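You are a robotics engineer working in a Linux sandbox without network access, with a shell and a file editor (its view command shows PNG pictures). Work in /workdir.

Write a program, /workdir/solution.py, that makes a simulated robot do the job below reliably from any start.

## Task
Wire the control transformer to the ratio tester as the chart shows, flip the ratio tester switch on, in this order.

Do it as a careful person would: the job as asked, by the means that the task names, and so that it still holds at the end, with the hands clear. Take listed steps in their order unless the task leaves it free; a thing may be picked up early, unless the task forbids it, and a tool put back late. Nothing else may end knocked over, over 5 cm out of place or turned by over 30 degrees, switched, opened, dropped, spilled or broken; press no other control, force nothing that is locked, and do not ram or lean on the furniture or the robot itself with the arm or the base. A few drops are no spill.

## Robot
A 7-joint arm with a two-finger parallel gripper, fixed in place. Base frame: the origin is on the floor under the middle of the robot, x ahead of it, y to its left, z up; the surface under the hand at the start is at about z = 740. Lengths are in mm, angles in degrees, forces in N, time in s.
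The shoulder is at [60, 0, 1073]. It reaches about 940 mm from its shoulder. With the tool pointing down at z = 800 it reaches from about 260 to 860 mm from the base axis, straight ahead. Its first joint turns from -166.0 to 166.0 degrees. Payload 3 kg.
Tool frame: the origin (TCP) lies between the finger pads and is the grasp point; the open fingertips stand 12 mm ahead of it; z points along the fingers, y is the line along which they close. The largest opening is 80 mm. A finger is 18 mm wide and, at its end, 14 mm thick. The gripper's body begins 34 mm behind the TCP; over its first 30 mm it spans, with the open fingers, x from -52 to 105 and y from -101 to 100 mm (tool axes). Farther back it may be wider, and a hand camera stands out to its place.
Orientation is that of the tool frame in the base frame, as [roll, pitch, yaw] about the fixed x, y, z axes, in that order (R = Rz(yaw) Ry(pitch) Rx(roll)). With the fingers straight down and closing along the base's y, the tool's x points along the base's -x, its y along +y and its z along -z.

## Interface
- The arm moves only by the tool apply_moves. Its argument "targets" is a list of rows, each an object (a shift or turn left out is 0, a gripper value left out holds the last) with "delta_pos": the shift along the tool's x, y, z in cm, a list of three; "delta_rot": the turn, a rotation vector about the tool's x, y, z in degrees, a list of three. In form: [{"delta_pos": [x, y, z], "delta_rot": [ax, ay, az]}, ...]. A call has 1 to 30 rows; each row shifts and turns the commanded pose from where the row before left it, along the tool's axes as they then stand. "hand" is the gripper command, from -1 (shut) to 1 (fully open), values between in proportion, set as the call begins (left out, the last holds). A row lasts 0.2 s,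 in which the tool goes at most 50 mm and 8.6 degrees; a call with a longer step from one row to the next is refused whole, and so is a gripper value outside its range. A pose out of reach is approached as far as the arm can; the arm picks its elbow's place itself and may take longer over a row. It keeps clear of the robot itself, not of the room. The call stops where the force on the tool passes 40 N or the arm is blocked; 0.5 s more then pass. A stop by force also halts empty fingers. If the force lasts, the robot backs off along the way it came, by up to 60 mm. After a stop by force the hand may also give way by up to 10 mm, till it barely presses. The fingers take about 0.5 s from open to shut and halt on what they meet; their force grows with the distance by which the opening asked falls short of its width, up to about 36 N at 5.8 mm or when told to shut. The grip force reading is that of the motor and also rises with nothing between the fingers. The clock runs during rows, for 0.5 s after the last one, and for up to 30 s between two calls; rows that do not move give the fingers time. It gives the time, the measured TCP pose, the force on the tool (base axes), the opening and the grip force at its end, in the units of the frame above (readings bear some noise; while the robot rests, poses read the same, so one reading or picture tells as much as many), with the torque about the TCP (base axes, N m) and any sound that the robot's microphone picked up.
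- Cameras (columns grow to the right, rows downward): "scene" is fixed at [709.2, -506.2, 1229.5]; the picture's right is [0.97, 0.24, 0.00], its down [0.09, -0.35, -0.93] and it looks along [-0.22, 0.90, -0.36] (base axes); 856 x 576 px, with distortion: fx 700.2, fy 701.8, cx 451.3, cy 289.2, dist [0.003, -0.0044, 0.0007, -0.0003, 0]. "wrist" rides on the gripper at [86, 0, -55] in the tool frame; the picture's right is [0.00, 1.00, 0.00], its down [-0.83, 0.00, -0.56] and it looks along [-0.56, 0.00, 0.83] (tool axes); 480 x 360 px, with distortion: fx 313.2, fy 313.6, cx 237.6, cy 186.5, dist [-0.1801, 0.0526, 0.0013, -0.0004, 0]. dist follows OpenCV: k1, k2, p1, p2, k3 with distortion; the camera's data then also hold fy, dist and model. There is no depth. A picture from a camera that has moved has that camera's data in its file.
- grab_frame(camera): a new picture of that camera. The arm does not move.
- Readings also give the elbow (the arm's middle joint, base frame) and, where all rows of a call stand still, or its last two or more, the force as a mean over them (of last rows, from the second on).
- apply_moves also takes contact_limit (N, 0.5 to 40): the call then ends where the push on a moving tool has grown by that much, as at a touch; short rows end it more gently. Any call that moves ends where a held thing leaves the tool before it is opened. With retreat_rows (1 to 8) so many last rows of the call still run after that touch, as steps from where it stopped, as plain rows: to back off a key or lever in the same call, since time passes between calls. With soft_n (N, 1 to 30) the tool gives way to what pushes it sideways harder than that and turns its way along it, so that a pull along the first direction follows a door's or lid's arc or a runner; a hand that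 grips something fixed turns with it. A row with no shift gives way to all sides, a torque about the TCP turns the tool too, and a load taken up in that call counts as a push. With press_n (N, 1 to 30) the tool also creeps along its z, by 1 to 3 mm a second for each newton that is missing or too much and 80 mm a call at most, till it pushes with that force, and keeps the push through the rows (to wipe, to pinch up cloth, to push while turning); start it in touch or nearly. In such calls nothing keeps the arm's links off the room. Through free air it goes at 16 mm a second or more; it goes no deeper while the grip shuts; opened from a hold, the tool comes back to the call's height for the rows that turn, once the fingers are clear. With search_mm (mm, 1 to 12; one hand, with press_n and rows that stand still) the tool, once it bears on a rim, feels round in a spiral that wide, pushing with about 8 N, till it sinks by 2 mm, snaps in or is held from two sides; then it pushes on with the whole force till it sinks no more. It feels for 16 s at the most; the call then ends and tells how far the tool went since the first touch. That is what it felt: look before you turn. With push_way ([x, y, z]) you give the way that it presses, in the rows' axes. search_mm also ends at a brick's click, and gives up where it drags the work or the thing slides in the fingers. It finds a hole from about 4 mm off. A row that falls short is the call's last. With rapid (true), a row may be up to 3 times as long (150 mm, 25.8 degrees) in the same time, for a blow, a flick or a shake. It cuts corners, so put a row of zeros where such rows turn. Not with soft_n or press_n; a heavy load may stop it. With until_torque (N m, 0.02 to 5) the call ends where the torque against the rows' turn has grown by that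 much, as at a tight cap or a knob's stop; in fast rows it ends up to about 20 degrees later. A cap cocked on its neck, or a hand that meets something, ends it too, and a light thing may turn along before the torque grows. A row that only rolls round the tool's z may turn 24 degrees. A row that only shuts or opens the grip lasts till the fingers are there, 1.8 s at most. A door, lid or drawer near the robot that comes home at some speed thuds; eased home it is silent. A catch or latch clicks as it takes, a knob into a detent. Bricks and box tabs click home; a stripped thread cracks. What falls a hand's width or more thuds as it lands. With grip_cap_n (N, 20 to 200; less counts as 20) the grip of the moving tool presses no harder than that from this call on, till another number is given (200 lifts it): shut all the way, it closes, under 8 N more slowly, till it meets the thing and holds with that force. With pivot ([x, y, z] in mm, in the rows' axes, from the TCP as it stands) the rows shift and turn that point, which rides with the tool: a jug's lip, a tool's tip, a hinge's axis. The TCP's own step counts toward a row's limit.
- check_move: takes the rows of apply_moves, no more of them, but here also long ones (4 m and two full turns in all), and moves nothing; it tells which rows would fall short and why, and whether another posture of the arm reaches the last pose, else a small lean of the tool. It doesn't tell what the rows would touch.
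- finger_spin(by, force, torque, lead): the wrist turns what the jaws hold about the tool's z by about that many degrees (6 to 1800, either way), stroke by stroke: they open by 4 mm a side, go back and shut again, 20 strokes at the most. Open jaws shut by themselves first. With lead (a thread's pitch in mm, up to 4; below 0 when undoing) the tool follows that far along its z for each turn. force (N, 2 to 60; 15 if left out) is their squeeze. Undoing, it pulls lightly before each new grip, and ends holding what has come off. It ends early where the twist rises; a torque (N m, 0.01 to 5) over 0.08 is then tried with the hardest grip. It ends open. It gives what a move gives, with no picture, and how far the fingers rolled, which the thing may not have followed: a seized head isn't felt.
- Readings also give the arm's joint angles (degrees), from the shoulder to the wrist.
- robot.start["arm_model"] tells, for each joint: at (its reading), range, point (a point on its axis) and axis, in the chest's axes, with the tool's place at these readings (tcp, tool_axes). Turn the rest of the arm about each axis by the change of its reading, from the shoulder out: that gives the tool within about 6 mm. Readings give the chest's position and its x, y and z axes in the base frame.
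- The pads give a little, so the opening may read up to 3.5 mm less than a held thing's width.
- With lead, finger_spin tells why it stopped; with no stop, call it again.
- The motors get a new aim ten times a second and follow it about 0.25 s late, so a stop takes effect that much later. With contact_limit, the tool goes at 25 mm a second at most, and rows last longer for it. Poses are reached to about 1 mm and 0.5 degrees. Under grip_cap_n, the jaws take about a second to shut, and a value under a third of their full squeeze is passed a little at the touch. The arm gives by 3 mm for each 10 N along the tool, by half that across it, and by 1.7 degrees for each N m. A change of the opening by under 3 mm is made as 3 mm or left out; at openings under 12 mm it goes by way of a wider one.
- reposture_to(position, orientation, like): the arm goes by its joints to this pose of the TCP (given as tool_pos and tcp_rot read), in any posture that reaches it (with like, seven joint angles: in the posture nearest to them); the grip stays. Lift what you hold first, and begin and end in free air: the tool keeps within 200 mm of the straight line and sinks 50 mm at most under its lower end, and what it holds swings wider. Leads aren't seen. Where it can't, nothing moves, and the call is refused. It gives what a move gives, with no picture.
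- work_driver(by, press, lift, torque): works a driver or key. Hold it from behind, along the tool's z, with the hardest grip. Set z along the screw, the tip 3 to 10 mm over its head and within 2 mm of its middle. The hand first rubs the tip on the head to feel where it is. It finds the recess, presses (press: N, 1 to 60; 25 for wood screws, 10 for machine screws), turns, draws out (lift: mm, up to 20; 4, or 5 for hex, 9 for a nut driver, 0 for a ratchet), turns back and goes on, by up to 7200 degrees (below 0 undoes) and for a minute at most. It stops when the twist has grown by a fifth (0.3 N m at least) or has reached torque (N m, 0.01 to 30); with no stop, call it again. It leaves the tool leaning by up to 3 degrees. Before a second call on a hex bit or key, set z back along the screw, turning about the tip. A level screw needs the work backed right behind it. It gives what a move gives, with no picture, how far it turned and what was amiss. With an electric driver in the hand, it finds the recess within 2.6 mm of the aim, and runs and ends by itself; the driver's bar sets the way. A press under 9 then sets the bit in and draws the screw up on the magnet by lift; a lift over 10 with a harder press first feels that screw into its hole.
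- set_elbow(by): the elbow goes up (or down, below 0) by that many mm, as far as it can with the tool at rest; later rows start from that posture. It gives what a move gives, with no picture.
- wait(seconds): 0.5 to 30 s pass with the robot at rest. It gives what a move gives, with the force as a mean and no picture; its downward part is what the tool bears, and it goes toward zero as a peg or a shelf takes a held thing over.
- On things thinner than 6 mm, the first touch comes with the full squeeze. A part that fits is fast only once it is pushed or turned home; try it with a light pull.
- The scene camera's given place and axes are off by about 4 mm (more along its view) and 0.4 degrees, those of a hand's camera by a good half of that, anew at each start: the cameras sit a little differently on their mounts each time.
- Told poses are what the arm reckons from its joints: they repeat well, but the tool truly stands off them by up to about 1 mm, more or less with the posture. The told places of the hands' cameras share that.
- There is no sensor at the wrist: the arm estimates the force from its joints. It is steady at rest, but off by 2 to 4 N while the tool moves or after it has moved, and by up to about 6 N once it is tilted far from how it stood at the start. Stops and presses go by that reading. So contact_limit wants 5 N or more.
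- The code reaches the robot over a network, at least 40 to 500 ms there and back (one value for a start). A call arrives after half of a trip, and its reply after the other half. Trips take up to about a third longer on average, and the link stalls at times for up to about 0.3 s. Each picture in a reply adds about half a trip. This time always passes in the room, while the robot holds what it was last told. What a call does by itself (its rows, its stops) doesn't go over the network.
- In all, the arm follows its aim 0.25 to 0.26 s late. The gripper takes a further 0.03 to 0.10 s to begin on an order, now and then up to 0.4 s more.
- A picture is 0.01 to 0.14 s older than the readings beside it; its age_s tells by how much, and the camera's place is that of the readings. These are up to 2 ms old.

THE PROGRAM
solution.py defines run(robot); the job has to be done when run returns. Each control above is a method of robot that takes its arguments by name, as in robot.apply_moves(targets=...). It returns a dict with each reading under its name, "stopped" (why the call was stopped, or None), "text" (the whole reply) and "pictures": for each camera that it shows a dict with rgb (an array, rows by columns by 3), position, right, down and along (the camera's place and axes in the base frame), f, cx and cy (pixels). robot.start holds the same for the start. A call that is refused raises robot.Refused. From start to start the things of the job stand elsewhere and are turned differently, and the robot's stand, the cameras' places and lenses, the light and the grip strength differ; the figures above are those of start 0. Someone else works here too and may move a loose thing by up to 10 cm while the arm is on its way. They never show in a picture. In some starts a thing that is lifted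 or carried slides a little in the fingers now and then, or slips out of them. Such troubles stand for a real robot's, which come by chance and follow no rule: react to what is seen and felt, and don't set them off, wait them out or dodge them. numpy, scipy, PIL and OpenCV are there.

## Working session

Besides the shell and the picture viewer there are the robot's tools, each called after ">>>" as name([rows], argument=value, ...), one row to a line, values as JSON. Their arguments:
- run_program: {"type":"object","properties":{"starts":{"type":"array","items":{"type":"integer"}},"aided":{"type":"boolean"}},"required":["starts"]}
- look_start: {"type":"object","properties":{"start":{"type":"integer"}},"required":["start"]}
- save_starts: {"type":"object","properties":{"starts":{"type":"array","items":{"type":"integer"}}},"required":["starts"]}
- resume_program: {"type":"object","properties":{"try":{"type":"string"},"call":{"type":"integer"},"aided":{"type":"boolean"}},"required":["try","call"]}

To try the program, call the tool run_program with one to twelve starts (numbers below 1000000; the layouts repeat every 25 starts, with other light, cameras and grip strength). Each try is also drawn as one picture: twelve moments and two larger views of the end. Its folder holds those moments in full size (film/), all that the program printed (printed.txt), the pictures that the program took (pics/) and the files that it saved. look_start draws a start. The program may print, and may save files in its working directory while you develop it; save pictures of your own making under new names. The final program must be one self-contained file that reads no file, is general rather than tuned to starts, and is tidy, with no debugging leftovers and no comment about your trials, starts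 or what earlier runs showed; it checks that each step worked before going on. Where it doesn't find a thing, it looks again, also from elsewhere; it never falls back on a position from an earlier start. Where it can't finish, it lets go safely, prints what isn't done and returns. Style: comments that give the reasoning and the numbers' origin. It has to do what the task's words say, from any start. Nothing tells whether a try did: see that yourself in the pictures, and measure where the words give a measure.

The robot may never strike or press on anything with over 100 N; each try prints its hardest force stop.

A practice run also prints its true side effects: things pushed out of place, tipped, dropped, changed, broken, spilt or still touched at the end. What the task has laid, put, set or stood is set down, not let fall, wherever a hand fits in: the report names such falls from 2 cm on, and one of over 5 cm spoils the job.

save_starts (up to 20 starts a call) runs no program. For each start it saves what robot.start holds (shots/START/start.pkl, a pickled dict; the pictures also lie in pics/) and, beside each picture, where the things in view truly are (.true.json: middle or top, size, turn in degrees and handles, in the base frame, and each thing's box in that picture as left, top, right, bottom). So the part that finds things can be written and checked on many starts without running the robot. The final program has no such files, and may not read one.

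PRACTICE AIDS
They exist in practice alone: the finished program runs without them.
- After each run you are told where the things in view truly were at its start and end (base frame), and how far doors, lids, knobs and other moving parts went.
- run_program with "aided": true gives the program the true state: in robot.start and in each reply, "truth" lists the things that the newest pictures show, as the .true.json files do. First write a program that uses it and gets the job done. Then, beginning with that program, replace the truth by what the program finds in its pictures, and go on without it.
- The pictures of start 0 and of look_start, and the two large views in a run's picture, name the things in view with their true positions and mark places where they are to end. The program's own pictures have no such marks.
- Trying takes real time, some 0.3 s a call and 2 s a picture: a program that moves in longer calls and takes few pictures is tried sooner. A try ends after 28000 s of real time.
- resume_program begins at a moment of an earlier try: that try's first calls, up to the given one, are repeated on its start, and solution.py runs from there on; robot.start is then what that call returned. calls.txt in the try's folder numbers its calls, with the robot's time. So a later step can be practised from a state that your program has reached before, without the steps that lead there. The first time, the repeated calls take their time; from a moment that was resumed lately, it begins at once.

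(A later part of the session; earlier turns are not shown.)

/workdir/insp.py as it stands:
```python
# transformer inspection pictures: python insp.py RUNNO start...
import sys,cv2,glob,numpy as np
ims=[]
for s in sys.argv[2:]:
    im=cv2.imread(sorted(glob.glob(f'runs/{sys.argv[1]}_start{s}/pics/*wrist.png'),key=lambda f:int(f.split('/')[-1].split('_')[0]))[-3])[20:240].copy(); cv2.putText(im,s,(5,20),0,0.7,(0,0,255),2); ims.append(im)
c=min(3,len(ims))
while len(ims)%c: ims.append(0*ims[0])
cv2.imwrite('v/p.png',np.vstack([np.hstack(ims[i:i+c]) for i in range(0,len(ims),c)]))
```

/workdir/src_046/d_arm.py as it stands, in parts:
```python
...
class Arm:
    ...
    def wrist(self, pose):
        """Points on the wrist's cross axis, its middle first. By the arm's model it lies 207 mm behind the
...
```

View /workdir/v/p.png

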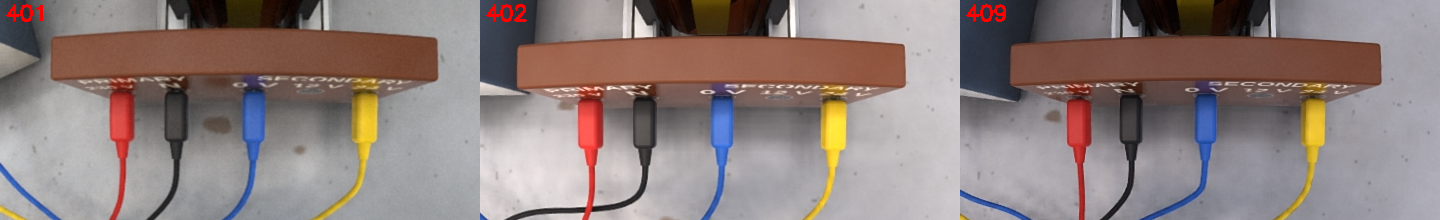

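>>> run_program(starts=[500,508,511,512,513,514,516,517,519,520,523,524])

```text
start 500: the program ran to its end; ended at 735 s after 475 calls; force stops 0; side effects: none; picture: runs/046_start500/film.png
truly, at the start (base frame, mm): red test lead middle [673.0, 89.0, 742.0]; red plug middle [695.0, 225.0, 746.0], turned -19.0 degrees; red plug middle [742.0, 208.0, 746.0], turned -19.0 degrees; black test lead middle [76.0, 614.0, 742.0]; black plug middle [183.0, 702.0, 746.0], turned -61.0 degrees; black plug middle [207.0, 658.0, 746.0], turned -61.0 degrees; yellow test lead middle [780.0, 215.0, 742.0]; yellow plug middle [860.0, 325.0, 746.0], turned -81.0 degrees; yellow plug middle [867.0, 276.0, 746.0], turned -81.0 degrees; blue test lead middle [244.0, 631.0, 742.0]; blue plug middle [310.0, 755.0, 746.0], turned -44.0 degrees; blue plug middle [346.0, 720.0, 746.0], turned -44.0 degrees; ratio tester switch middle [502.0, 531.0, 862.0], turned to -25.0 degrees (shut -25.0, open 25.0)
truly, at the end (base frame, mm): red test lead middle [366.0, 406.0, 766.0]; red plug middle [496.0, 356.0, 790.0], turned -40.0 degrees; red plug middle [382.0, 573.0, 790.0], turned -45.0 degrees; black test lead middle [398.0, 384.0, 767.0]; black plug middle [523.0, 336.0, 790.0], turned -39.0 degrees; black plug middle [411.0, 545.0, 790.0], turned -44.0 degrees; yellow test lead middle [471.0, 335.0, 784.0]; yellow plug middle [439.0, 518.0, 791.0], turned 39.0 degrees; yellow plug middle [612.0, 264.0, 790.0], turned -40.0 degrees; blue test lead middle [484.0, 347.0, 766.0]; blue plug middle [467.0, 489.0, 790.0], turned -45.0 degrees; blue plug middle [560.0, 307.0, 790.0], turned -39.0 degrees; ratio tester switch middle [516.0, 544.0, 862.0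], turned to 25.0 degrees (shut -25.0, open 25.0); control transformer middle [610.0, 379.0, 802.0], turned -39.0 degrees
truly, parts that move: ratio tester switch turns from -25 (shut) to 25 (open) degrees: -25 at the start, -25 to 25 on the way, 25 at the end
Done: all four leads are connected and the tester is switched on.

start 508: the program ran to its end; ended at 712 s after 437 calls; force stops 0; side effects: none; picture: runs/046_start508/film.png
truly, at the start (base frame, mm): red test lead middle [546.0, 152.0, 742.0]; red plug middle [574.0, 287.0, 746.0], turned -22.0 degrees; red plug middle [621.0, 268.0, 746.0], turned -22.0 degrees; black test lead middle [220.0, 699.0, 742.0]; black plug middle [269.0, 829.0, 746.0], turned -31.0 degrees; black plug middle [312.0, 803.0, 746.0], turned -31.0 degrees; yellow test lead middle [747.0, 164.0, 742.0]; yellow plug middle [818.0, 282.0, 746.0], turned -41.0 degrees; yellow plug middle [856.0, 249.0, 746.0], turned -41.0 degrees; blue test lead middle [337.0, 614.0, 742.0]; blue plug middle [362.0, 744.0, 746.0], turned -11.0 degrees; blue plug middle [411.0, 735.0, 746.0], turned -11.0 degrees; ratio tester switch middle [502.0, 531.0, 862.0], turned to -25.0 degrees (shut -25.0, open 25.0)
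truly, at the end (base frame, mm): red test lead middle [424.0, 437.0, 765.0]; red plug middle [582.0, 444.0, 790.0], turned -45.0 degrees; red plug middle [383.0, 574.0, 790.0], turned -45.0 degrees; black test lead middle [446.0, 417.0, 769.0]; black plug middle [606.0, 419.0, 790.0], turned -46.0 degrees; black plug middle [412.0, 546.0, 790.0], turned -45.0 degrees; yellow test lead middle [500.0, 352.0, 774.0]; yellow plug middle [440.0, 518.0, 790.0], turned -45.0 degrees; blue test lead middle [504.0, 365.0, 772.0]; blue plug middle [468.0, 489.0, 790.0], turned -45.0 degrees; blue plug middle [638.0, 386.0, 790.0], turned -46.0 degrees; ratio tester switch middle [516.0, 544.0, 862.0], turned to 25.0 degrees (shut -25.0, open 25.0); control transformer middle [697.0, 453.0, 802.0], turned -45.0 degrees
truly, parts that move: ratio tester switch turns from -25 (shut) to 25 (open) degrees: -25 at the start, -25 to 25 on the way, 25 at the end
Done: all four leads are connected and the tester is switched on.

start 511: the program ran to its end; ended at 847 s after 489 calls; force stops 0; side effects: none; picture: runs/046_start511/film.png
truly, at the start (base frame, mm): red test lead middle [451.0, 194.0, 742.0]; red plug middle [549.0, 291.0, 747.0], turned -55.0 degrees; red plug middle [577.0, 251.0, 746.0], turned -55.0 degrees; black test lead middle [-44.0, 681.0, 742.0]; black plug middle [81.0, 740.0, 746.0], turned -75.0 degrees; black plug middle [94.0, 692.0, 746.0], turned -75.0 degrees; yellow test lead middle [616.0, 316.0, 742.0]; yellow plug middle [742.0, 373.0, 746.0], turned -76.0 degrees; yellow plug middle [754.0, 324.0, 746.0], turned -76.0 degrees; blue test lead middle [181.0, 714.0, 742.0]; blue plug middle [265.0, 826.0, 746.0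], turned -55.0 degrees; ratio tester switch middle [432.0, 601.0, 862.0], turned to -25.0 degrees (shut -25.0, open 25.0)
truly, at the end (base frame, mm): red test lead middle [331.0, 559.0, 772.0]; red plug middle [516.0, 564.0, 790.0], turned -69.0 degrees; red plug middle [312.0, 644.0, 790.0], turned -45.0 degrees; black test lead middle [370.0, 496.0, 766.0]; black plug middle [529.0, 533.0, 790.0], turned -69.0 degrees; black plug middle [341.0, 616.0, 790.0], turned -45.0 degrees; yellow test lead middle [407.0, 426.0, 764.0]; yellow plug middle [569.0, 426.0, 790.0], turned -70.0 degrees; yellow plug middle [368.0, 587.0, 790.0], turned 135.0 degrees; blue test lead middle [396.0, 443.0, 763.0]; blue plug middle [544.0, 489.0, 790.0], turned -70.0 degrees; blue plug middle [397.0, 560.0, 790.0], turned -45.0 degrees; ratio tester switch middle [445.0, 615.0, 862.0], turned to 25.0 degrees (shut -25.0, open 25.0); control transformer middle [626.0, 526.0, 802.0], turned -70.0 degrees
truly, parts that move: ratio tester switch turns from -25 (shut) to 25 (open) degrees: -25 at the start, -25 to 25 on the way, 25 at the end
Done: all four leads are connected and the tester is switched on.

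start 512: the program ran to its end; ended at 903 s after 468 calls; force stops 0; side effects: none; picture: runs/046_start512/film.png
truly, at the start (base frame, mm): red test lead middle [477.0, 90.0, 742.0]; red plug middle [548.0, 208.0, 746.0], turned -41.0 degrees; red plug middle [586.0, 175.0, 746.0], turned -41.0 degrees; black test lead middle [-84.0, 694.0, 742.0]; black plug middle [46.0, 740.0, 746.0], turned -81.0 degrees; black plug middle [54.0, 691.0, 746.0], turned -81.0 degrees; yellow test lead middle [683.0, 117.0, 742.0]; yellow plug middle [696.0, 254.0, 746.0], turned -16.0 degrees; yellow plug middle [744.0, 241.0, 746.0], turned -16.0 degrees; blue test lead middle [138.0, 732.0, 742.0]; blue plug middle [236.0, 831.0, 746.0], turned -80.0 degrees; blue plug middle [245.0, 781.0, 746.0], turned -80.0 degrees; ratio tester switch middle [396.0, 566.0, 862.0], turned to -25.0 degrees (shut -25.0, open 25.0)
truly, at the end (base frame, mm): red test lead middle [279.0, 455.0, 769.0]; red plug middle [431.0, 441.0, 790.0], turned -54.0 degrees; red plug middle [277.0, 609.0, 790.0], turned -45.0 degrees; black test lead middle [314.0, 429.0, 766.0]; black plug middle [305.0, 580.0, 790.0], turned -45.0 degrees; black plug middle [450.0, 413.0, 790.0], turned 125.0 degrees; yellow test lead middle [352.0, 373.0, 774.0]; yellow plug middle [333.0, 552.0, 789.0], turned -45.0 degrees; blue test lead middle [326.0, 414.0, 768.0]; blue plug middle [478.0, 376.0, 790.0], turned -54.0 degrees; blue plug middle [362.0, 525.0, 790.0], turned -45.0 degrees; ratio tester switch middle [410.0, 579.0, 862.0], turned to 25.0 degrees (shut -25.0, open 25.0); control transformer middle [546.0, 434.0, 802.0], turned -53.0 degrees
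truly, parts that move: ratio tester switch turns from -25 (shut) to 25 (open) degrees: -25 at the start, -25 to 25 on the way, 25 at the end
Done: all four leads are connected and the tester is switched on.

start 513: the program ran to its end; ended at 692 s after 411 calls; force stops 0; side effects: none; picture: runs/046_start513/film.png
truly, at the start (base frame, mm): red test lead middle [480.0, 105.0, 742.0]; red plug middle [512.0, 239.0, 746.0], turned -24.0 degrees; red plug middle [558.0, 219.0, 746.0], turned -24.0 degrees; black test lead middle [-77.0, 635.0, 742.0]; black plug middle [51.0, 685.0, 746.0], turned -79.0 degrees; black plug middle [61.0, 636.0, 746.0], turned -79.0 degrees; yellow test lead middle [679.0, 156.0, 742.0]; yellow plug middle [796.0, 228.0, 746.0], turned -69.0 degrees; yellow plug middle [815.0, 182.0, 746.0], turned -69.0 degrees; blue test lead middle [189.0, 480.0, 742.0]; blue plug middle [218.0, 615.0, 746.0], turned -23.0 degrees; blue plug middle [265.0, 596.0, 746.0], turned -23.0 degrees; ratio tester switch middle [431.0, 531.0, 862.0], turned to -25.0 degrees (shut -25.0, open 25.0)
truly, at the end (base frame, mm): red test lead middle [354.0, 440.0, 768.0]; red plug middle [521.0, 440.0, 790.0], turned -60.0 degrees; red plug middle [312.0, 574.0, 790.0], turned -45.0 degrees; black test lead middle [372.0, 406.0, 769.0]; black plug middle [538.0, 410.0, 790.0], turned -60.0 degrees; black plug middle [340.0, 546.0, 790.0], turned -45.0 degrees; yellow test lead middle [420.0, 347.0, 777.0]; yellow plug middle [597.0, 313.0, 790.0], turned -60.0 degrees; yellow plug middle [368.0, 517.0, 790.0], turned -45.0 degrees; blue test lead middle [391.0, 344.0, 763.0]; blue plug middle [397.0, 489.0, 790.0],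 turned -45.0 degrees; blue plug middle [562.0, 371.0, 790.0], turned -60.0 degrees; ratio tester switch middle [445.0, 544.0, 862.0], turned to 25.0 degrees (shut -25.0, open 25.0); control transformer middle [635.0, 421.0, 802.0], turned -59.0 degrees
truly, parts that move: ratio tester switch turns from -25 (shut) to 25 (open) degrees: -25 at the start, -25 to 25 on the way, 25 at the end
Done: all four leads are connected and the tester is switched on.

start 514: the program ran to its end; ended at 668 s after 454 calls; force stops 0; side effects: none; picture: runs/046_start514/film.png
truly, at the start (base frame, mm): red test lead middle [474.0, 244.0, 742.0]; red plug middle [603.0, 292.0, 746.0], turned -80.0 degrees; red plug middle [612.0, 243.0, 746.0], turned -80.0 degrees; black test lead middle [94.0, 728.0, 742.0]; black plug middle [202.0, 814.0, 746.0], turned -62.0 degrees; black plug middle [226.0, 770.0, 746.0], turned -62.0 degrees; yellow test lead middle [775.0, 228.0, 742.0]; yellow plug middle [832.0, 354.0, 746.0], turned -35.0 degrees; yellow plug middle [873.0, 326.0, 746.0], turned -35.0 degrees; blue test lead middle [252.0, 708.0, 742.0]; blue plug middle [370.0, 779.0, 746.0], turned -69.0 degrees; blue plug middle [388.0, 732.0, 746.0], turned -69.0 degrees; ratio tester switch middle [538.0, 566.0, 862.0], turned to -25.0 degrees (shut -25.0, open 25.0)
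truly, at the end (base frame, mm): red test lead middle [428.0, 502.0, 768.0]; red plug middle [595.0, 495.0, 790.0], turned -80.0 degrees; red plug middle [418.0, 608.0, 790.0], turned -45.0 degrees; black test lead middle [444.0, 450.0, 767.0]; black plug middle [602.0, 461.0, 790.0], turned -80.0 degrees; black plug middle [446.0, 580.0, 790.0], turned -45.0 degrees; yellow test lead middle [462.0, 385.0, 774.0]; yellow plug middle [620.0, 349.0, 790.0], turned -81.0 degrees; yellow plug middle [475.0, 552.0, 789.0], turned -45.0 degrees; blue test lead middle [462.0, 404.0, 763.0]; blue plug middle [608.0, 416.0, 790.0], turned -81.0 degrees; blue plug middle [503.0, 524.0, 790.0], turned -45.0 degrees; ratio tester switch middle [551.0, 579.0, 862.0], turned to 25.0 degrees (shut -25.0, open 25.0); control transformer middle [695.0, 436.0, 802.0], turned -81.0 degrees
truly, parts that move: ratio tester switch turns from -25 (shut) to 25 (open) degrees: -25 at the start, -25 to 25 on the way, 25 at the end
Done: all four leads are connected and the tester is switched on.

start 516: the program ran to its end; ended at 705 s after 437 calls; force stops 0; side effects: none; picture: runs/046_start516/film.png
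truly, at the start (base frame, mm): red test lead middle [630.0, 220.0, 742.0]; red plug middle [666.0, 342.0, 746.0], turned -10.0 degrees; red plug middle [716.0, 333.0, 746.0], turned -10.0 degrees; black test lead middle [21.0, 664.0, 742.0]; black plug middle [111.0, 769.0, 746.0], turned -51.0 degrees; black plug middle [142.0, 730.0, 746.0], turned -51.0 degrees; yellow test lead middle [602.0, 107.0, 742.0]; yellow plug middle [697.0, 207.0, 746.0], turned -54.0 degrees; yellow plug middle [726.0, 167.0, 746.0], turned -54.0 degrees; blue test lead middle [164.0, 409.0, 742.0]; blue plug middle [178.0, 546.0, 746.0], turned -16.0 degrees; blue plug middle [226.0, 532.0, 746.0], turned -16.0 degrees; ratio tester switch middle [396.0, 566.0, 862.0], turned to -25.0 degrees (shut -25.0, open 25.0)
truly, at the end (base frame, mm): red test lead middle [220.0, 460.0, 764.0]; red plug middle [347.0, 424.0, 790.0], turned -66.0 degrees; red plug middle [277.0, 609.0, 790.0], turned -45.0 degrees; black test lead middle [241.0, 442.0, 762.0]; black plug middle [361.0, 393.0, 790.0], turned -66.0 degrees; black plug middle [305.0, 581.0, 790.0], turned -45.0 degrees; yellow test lead middle [293.0, 379.0, 774.0]; yellow plug middle [409.0, 290.0, 790.0], turned -66.0 degrees; yellow plug middle [333.0, 553.0, 790.0], turned -45.0 degrees; blue test lead middle [299.0, 371.0, 767.0]; blue plug middle [380.0, 351.0, 790.0], turned -66.0 degrees; blue plug middle [362.0, 524.0, 790.0], turned -45.0 degrees; ratio tester switch middle [410.0, 579.0, 862.0], turned to 25.0 degrees (shut -25.0, open 25.0); control transformer middle [458.0, 393.0, 802.0], turned -66.0 degrees
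truly, parts that move: ratio tester switch turns from -25 (shut) to 25 (open) degrees: -25 at the start, -25 to 25 on the way, 25 at the end
Done: all four leads are connected and the tester is switched on.

start 517: the program ran to its end; ended at 794 s after 509 calls; force stops 0; side effects: none; picture: runs/046_start517/film.png
truly, at the start (base frame, mm): red test lead middle [596.0, 77.0, 742.0]; red plug middle [680.0, 185.0, 746.0], turned -48.0 degrees; red plug middle [714.0, 149.0, 746.0], turned -52.0 degrees; black test lead middle [89.0, 699.0, 742.0]; black plug middle [208.0, 770.0, 746.0], turned -69.0 degrees; black plug middle [225.0, 723.0, 746.0], turned -69.0 degrees; yellow test lead middle [555.0, -5.0, 742.0]; yellow plug middle [623.0, 109.0, 746.0], turned -46.0 degrees; yellow plug middle [670.0, 79.0, 746.0], turned -46.0 degrees; blue test lead middle [216.0, 662.0, 742.0]; blue plug middle [308.0, 768.0, 746.0], turned -60.0 degrees; blue plug middle [333.0, 725.0, 746.0], turned -60.0 degrees; ratio tester switch middle [467.0, 495.0, 862.0], turned to -25.0 degrees (shut -25.0, open 25.0)
truly, at the end (base frame, mm): red test lead middle [334.0, 396.0, 766.0]; red plug middle [483.0, 401.0, 790.0], turned -67.0 degrees; red plug middle [347.0, 538.0, 790.0], turned -45.0 degrees; black test lead middle [345.0, 374.0, 767.0]; black plug middle [496.0, 370.0, 789.0], turned -67.0 degrees; black plug middle [376.0, 510.0, 790.0], turned -45.0 degrees; yellow test lead middle [393.0, 319.0, 766.0]; yellow plug middle [541.0, 265.0, 790.0], turned -67.0 degrees; yellow plug middle [404.0, 482.0, 790.0], turned -45.0 degrees; blue test lead middle [375.0, 334.0, 762.0]; blue plug middle [515.0, 327.0, 790.0], turned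 -67.0 degrees; blue plug middle [433.0, 454.0, 790.0], turned -45.0 degrees; ratio tester switch middle [480.0, 509.0, 862.0], turned to 25.0 degrees (shut -25.0, open 25.0); control transformer middle [593.0, 368.0, 802.0], turned -67.0 degrees
truly, parts that move: ratio tester switch turns from -25 (shut) to 25 (open) degrees: -25 at the start, -25 to 25 on the way, 25 at the end
Done: all four leads are connected and the tester is switched on.

start 519: the program ran to its end; ended at 714 s after 429 calls; force stops 0; side effects: none; picture: runs/046_start519/film.png
truly, at the start (base frame, mm): red test lead middle [768.0, 169.0, 742.0]; red plug middle [797.0, 305.0, 746.0], turned -23.0 degrees; red plug middle [843.0, 284.0, 746.0], turned -23.0 degrees; black test lead middle [176.0, 698.0, 742.0]; black plug middle [259.0, 808.0, 746.0], turned -48.0 degrees; black plug middle [293.0, 771.0, 746.0], turned -48.0 degrees; yellow test lead middle [768.0, 32.0, 742.0]; yellow plug middle [866.0, 134.0, 746.0], turned -48.0 degrees; yellow plug middle [874.0, 105.0, 746.0], turned -56.0 degrees; blue test lead middle [204.0, 560.0, 742.0]; blue plug middle [271.0, 681.0, 746.0], turned -39.0 degrees; blue plug middle [310.0, 649.0, 746.0], turned -39.0 degrees; ratio tester switch middle [502.0, 531.0, 862.0], turned to -25.0 degrees (shut -25.0, open 25.0)
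truly, at the end (base frame, mm): red test lead middle [376.0, 384.0, 772.0]; red plug middle [518.0, 367.0, 790.0], turned -52.0 degrees; red plug middle [383.0, 574.0, 790.0], turned -45.0 degrees; black test lead middle [400.0, 389.0, 766.0]; black plug middle [539.0, 341.0, 790.0], turned -52.0 degrees; black plug middle [411.0, 545.0, 790.0], turned -45.0 degrees; yellow test lead middle [452.0, 330.0, 774.0]; yellow plug middle [609.0, 251.0, 790.0], turned -53.0 degrees; yellow plug middle [439.0, 516.0, 790.0], turned -45.0 degrees; blue test lead middle [436.0, 338.0, 765.0]; blue plug middle [567.0, 305.0, 790.0], turned -53.0 degrees; blue plug middle [467.0, 488.0, 790.0], turned -45.0 degrees; ratio tester switch middle [516.0, 544.0, 862.0], turned to 25.0 degrees (shut -25.0, open 25.0); control transformer middle [633.0, 364.0, 802.0], turned -52.0 degrees
truly, parts that move: ratio tester switch turns from -25 (shut) to 25 (open) degrees: -25 at the start, -25 to 25 on the way, 25 at the end
Done: all four leads are connected and the tester is switched on.

start 520: the program ran to its end; ended at 786 s after 488 calls; force stops 0; side effects: none; picture: runs/046_start520/film.png
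truly, at the start (base frame, mm): red test lead middle [564.0, 57.0, 742.0]; red plug middle [648.0, 166.0, 746.0], turned -48.0 degrees; red plug middle [681.0, 129.0, 746.0], turned -48.0 degrees; black test lead middle [96.0, 660.0, 742.0]; black plug middle [161.0, 782.0, 746.0], turned -39.0 degrees; black plug middle [200.0, 751.0, 746.0], turned -39.0 degrees; yellow test lead middle [792.0, 113.0, 742.0]; yellow plug middle [854.0, 236.0, 746.0], turned -37.0 degrees; yellow plug middle [894.0, 206.0, 746.0], turned -37.0 degrees; blue test lead middle [234.0, 385.0, 742.0]; blue plug middle [283.0, 514.0, 746.0], turned -31.0 degrees; blue plug middle [325.0, 488.0, 746.0], turned -31.0 degrees; ratio tester switch middle [467.0, 495.0, 862.0], turned to -25.0 degrees (shut -25.0, open 25.0)
truly, at the end (base frame, mm): red test lead middle [389.0, 430.0, 767.0]; red plug middle [565.0, 429.0, 790.0], turned -51.0 degrees; red plug middle [348.0, 539.0, 790.0], turned -45.0 degrees; black test lead middle [421.0, 380.0, 770.0]; black plug middle [587.0, 403.0, 790.0], turned -51.0 degrees; black plug middle [376.0, 510.0, 790.0], turned -45.0 degrees; yellow test lead middle [470.0, 317.0, 772.0]; yellow plug middle [404.0, 482.0, 790.0], turned -45.0 degrees; blue test lead middle [486.0, 333.0, 775.0]; blue plug middle [433.0, 454.0, 790.0], turned -44.0 degrees; blue plug middle [616.0, 368.0, 790.0], turned -51.0 degrees; ratio tester switch middle [480.0, 509.0, 862.0], turned to 25.0 degrees (shut -25.0, open 25.0); control transformer middle [681.0, 428.0, 802.0], turned -51.0 degrees
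truly, parts that move: ratio tester switch turns from -25 (shut) to 25 (open) degrees: -25 at the start, -25 to 25 on the way, 25 at the end
Trying again: the hand was stopped (stopped in row 4: the force on the tool changed by as much as was asked; the commanded pose now lies on the row's line, as far along as the tool got).
Done: all four leads are connected and the tester is switched on.

start 523: the program ran to its end; ended at 725 s after 475 calls; force stops 0; side effects: none; picture: runs/046_start523/film.png
truly, at the start (base frame, mm): red test lead middle [482.0, 147.0, 742.0]; red plug middle [589.0, 234.0, 746.0], turned -61.0 degrees; red plug middle [613.0, 190.0, 746.0], turned -61.0 degrees; black test lead middle [165.0, 655.0, 744.0]; black plug middle [220.0, 786.0, 746.0], turned -33.0 degrees; black plug middle [257.0, 753.0, 746.0], turned -34.0 degrees; yellow test lead middle [778.0, 77.0, 742.0]; yellow plug middle [847.0, 197.0, 746.0], turned -40.0 degrees; yellow plug middle [885.0, 164.0, 746.0], turned -40.0 degrees; blue test lead middle [182.0, 616.0, 744.0]; blue plug middle [306.0, 676.0, 746.0], turned -74.0 degrees; blue plug middle [319.0, 627.0, 746.0], turned -67.0 degrees; ratio tester switch middle [467.0, 495.0, 862.0], turned to -25.0 degrees (shut -25.0, open 25.0)
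truly, at the end (base frame, mm): red test lead middle [373.0, 392.0, 758.0]; red plug middle [522.0, 383.0, 790.0], turned -44.0 degrees; red plug middle [347.0, 538.0, 790.0], turned -44.0 degrees; black test lead middle [408.0, 358.0, 774.0]; black plug middle [376.0, 510.0, 790.0], turned -45.0 degrees; black plug middle [546.0, 359.0, 790.0], turned -44.0 degrees; yellow test lead middle [453.0, 312.0, 774.0]; yellow plug middle [628.0, 280.0, 790.0], turned -44.0 degrees; yellow plug middle [403.0, 481.0, 790.0], turned -45.0 degrees; blue test lead middle [440.0, 347.0, 770.0]; blue plug middle [432.0, 453.0, 790.0], turned -44.0 degrees; blue plug middle [580.0, 328.0, 790.0], turned -44.0 degrees; ratio tester switch middle [480.0, 509.0, 862.0], turned to 25.0 degrees (shut -25.0, open 25.0); control transformer middle [636.0, 396.0, 802.0], turned -44.0 degrees
truly, parts that move: ratio tester switch turns from -25 (shut) to 25 (open) degrees: -25 at the start, -25 to 25 on the way, 25 at the end
Done: all four leads are connected and the tester is switched on.

start 524: the program ran to its end; ended at 643 s after 448 calls; force stops 0; side effects: none; picture: runs/046_start524/film.png
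truly, at the start (base frame, mm): red test lead middle [598.0, 198.0, 742.0]; red plug middle [730.0, 239.0, 746.0], turned -83.0 degrees; red plug middle [736.0, 189.0, 746.0], turned -83.0 degrees; black test lead middle [184.0, 549.0, 742.0]; black plug middle [272.0, 655.0, 746.0], turned -50.0 degrees; black plug middle [304.0, 617.0, 746.0], turned -50.0 degrees; yellow test lead middle [779.0, 121.0, 742.0]; yellow plug middle [906.0, 175.0, 746.0], turned -78.0 degrees; yellow plug middle [917.0, 126.0, 746.0], turned -78.0 degrees; blue test lead middle [315.0, 729.0, 742.0]; blue plug middle [428.0, 802.0, 746.0], turned -65.0 degrees; blue plug middle [450.0, 757.0, 746.0], turned -65.0 degrees; ratio tester switch middle [573.0, 531.0, 862.0], turned to -25.0 degrees (shut -25.0, open 25.0)
truly, at the end (base frame, mm): red test lead middle [415.0, 446.0, 776.0]; red plug middle [454.0, 574.0, 790.0], turned -45.0 degrees; red plug middle [544.0, 391.0, 790.0], turned -58.0 degrees; black test lead middle [433.0, 403.0, 765.0]; black plug middle [562.0, 362.0, 790.0], turned -58.0 degrees; black plug middle [482.0, 546.0, 790.0], turned -45.0 degrees; yellow test lead middle [478.0, 329.0, 769.0]; yellow plug middle [623.0, 265.0, 790.0], turned -58.0 degrees; yellow plug middle [509.0, 517.0, 790.0], turned 135.0 degrees; blue test lead middle [470.0, 352.0, 766.0]; blue plug middle [587.0, 323.0, 790.0], turned -58.0 degrees; blue plug middle [538.0, 489.0, 790.0], turned -45.0 degrees; ratio tester switch middle [586.0, 544.0, 862.0], turned to 25.0 degrees (shut -25.0, open 25.0); control transformer middle [659.0, 375.0, 802.0], turned -58.0 degrees
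truly, parts that move: ratio tester switch turns from -25 (shut) to 25 (open) degrees: -25 at the start, -25 to 25 on the way, 25 at the end
Done: all four leads are connected and the tester is switched on.
```

```bash
cd /workdir && python insp.py 046 508 512 520 && python - <<'E'
import cv2,glob,numpy as np
a=cv2.imread('v/p.png')
fs=sorted(glob.glob('runs/046_start500/pics/*wrist.png'))
b=np.hstack([cv2.imread(fs[i])[40:300] for i in (-4,-3,-1)])
cv2.imwrite('v/p.png',np.vstack([a,b]))
E
```

```text
(no output)
```

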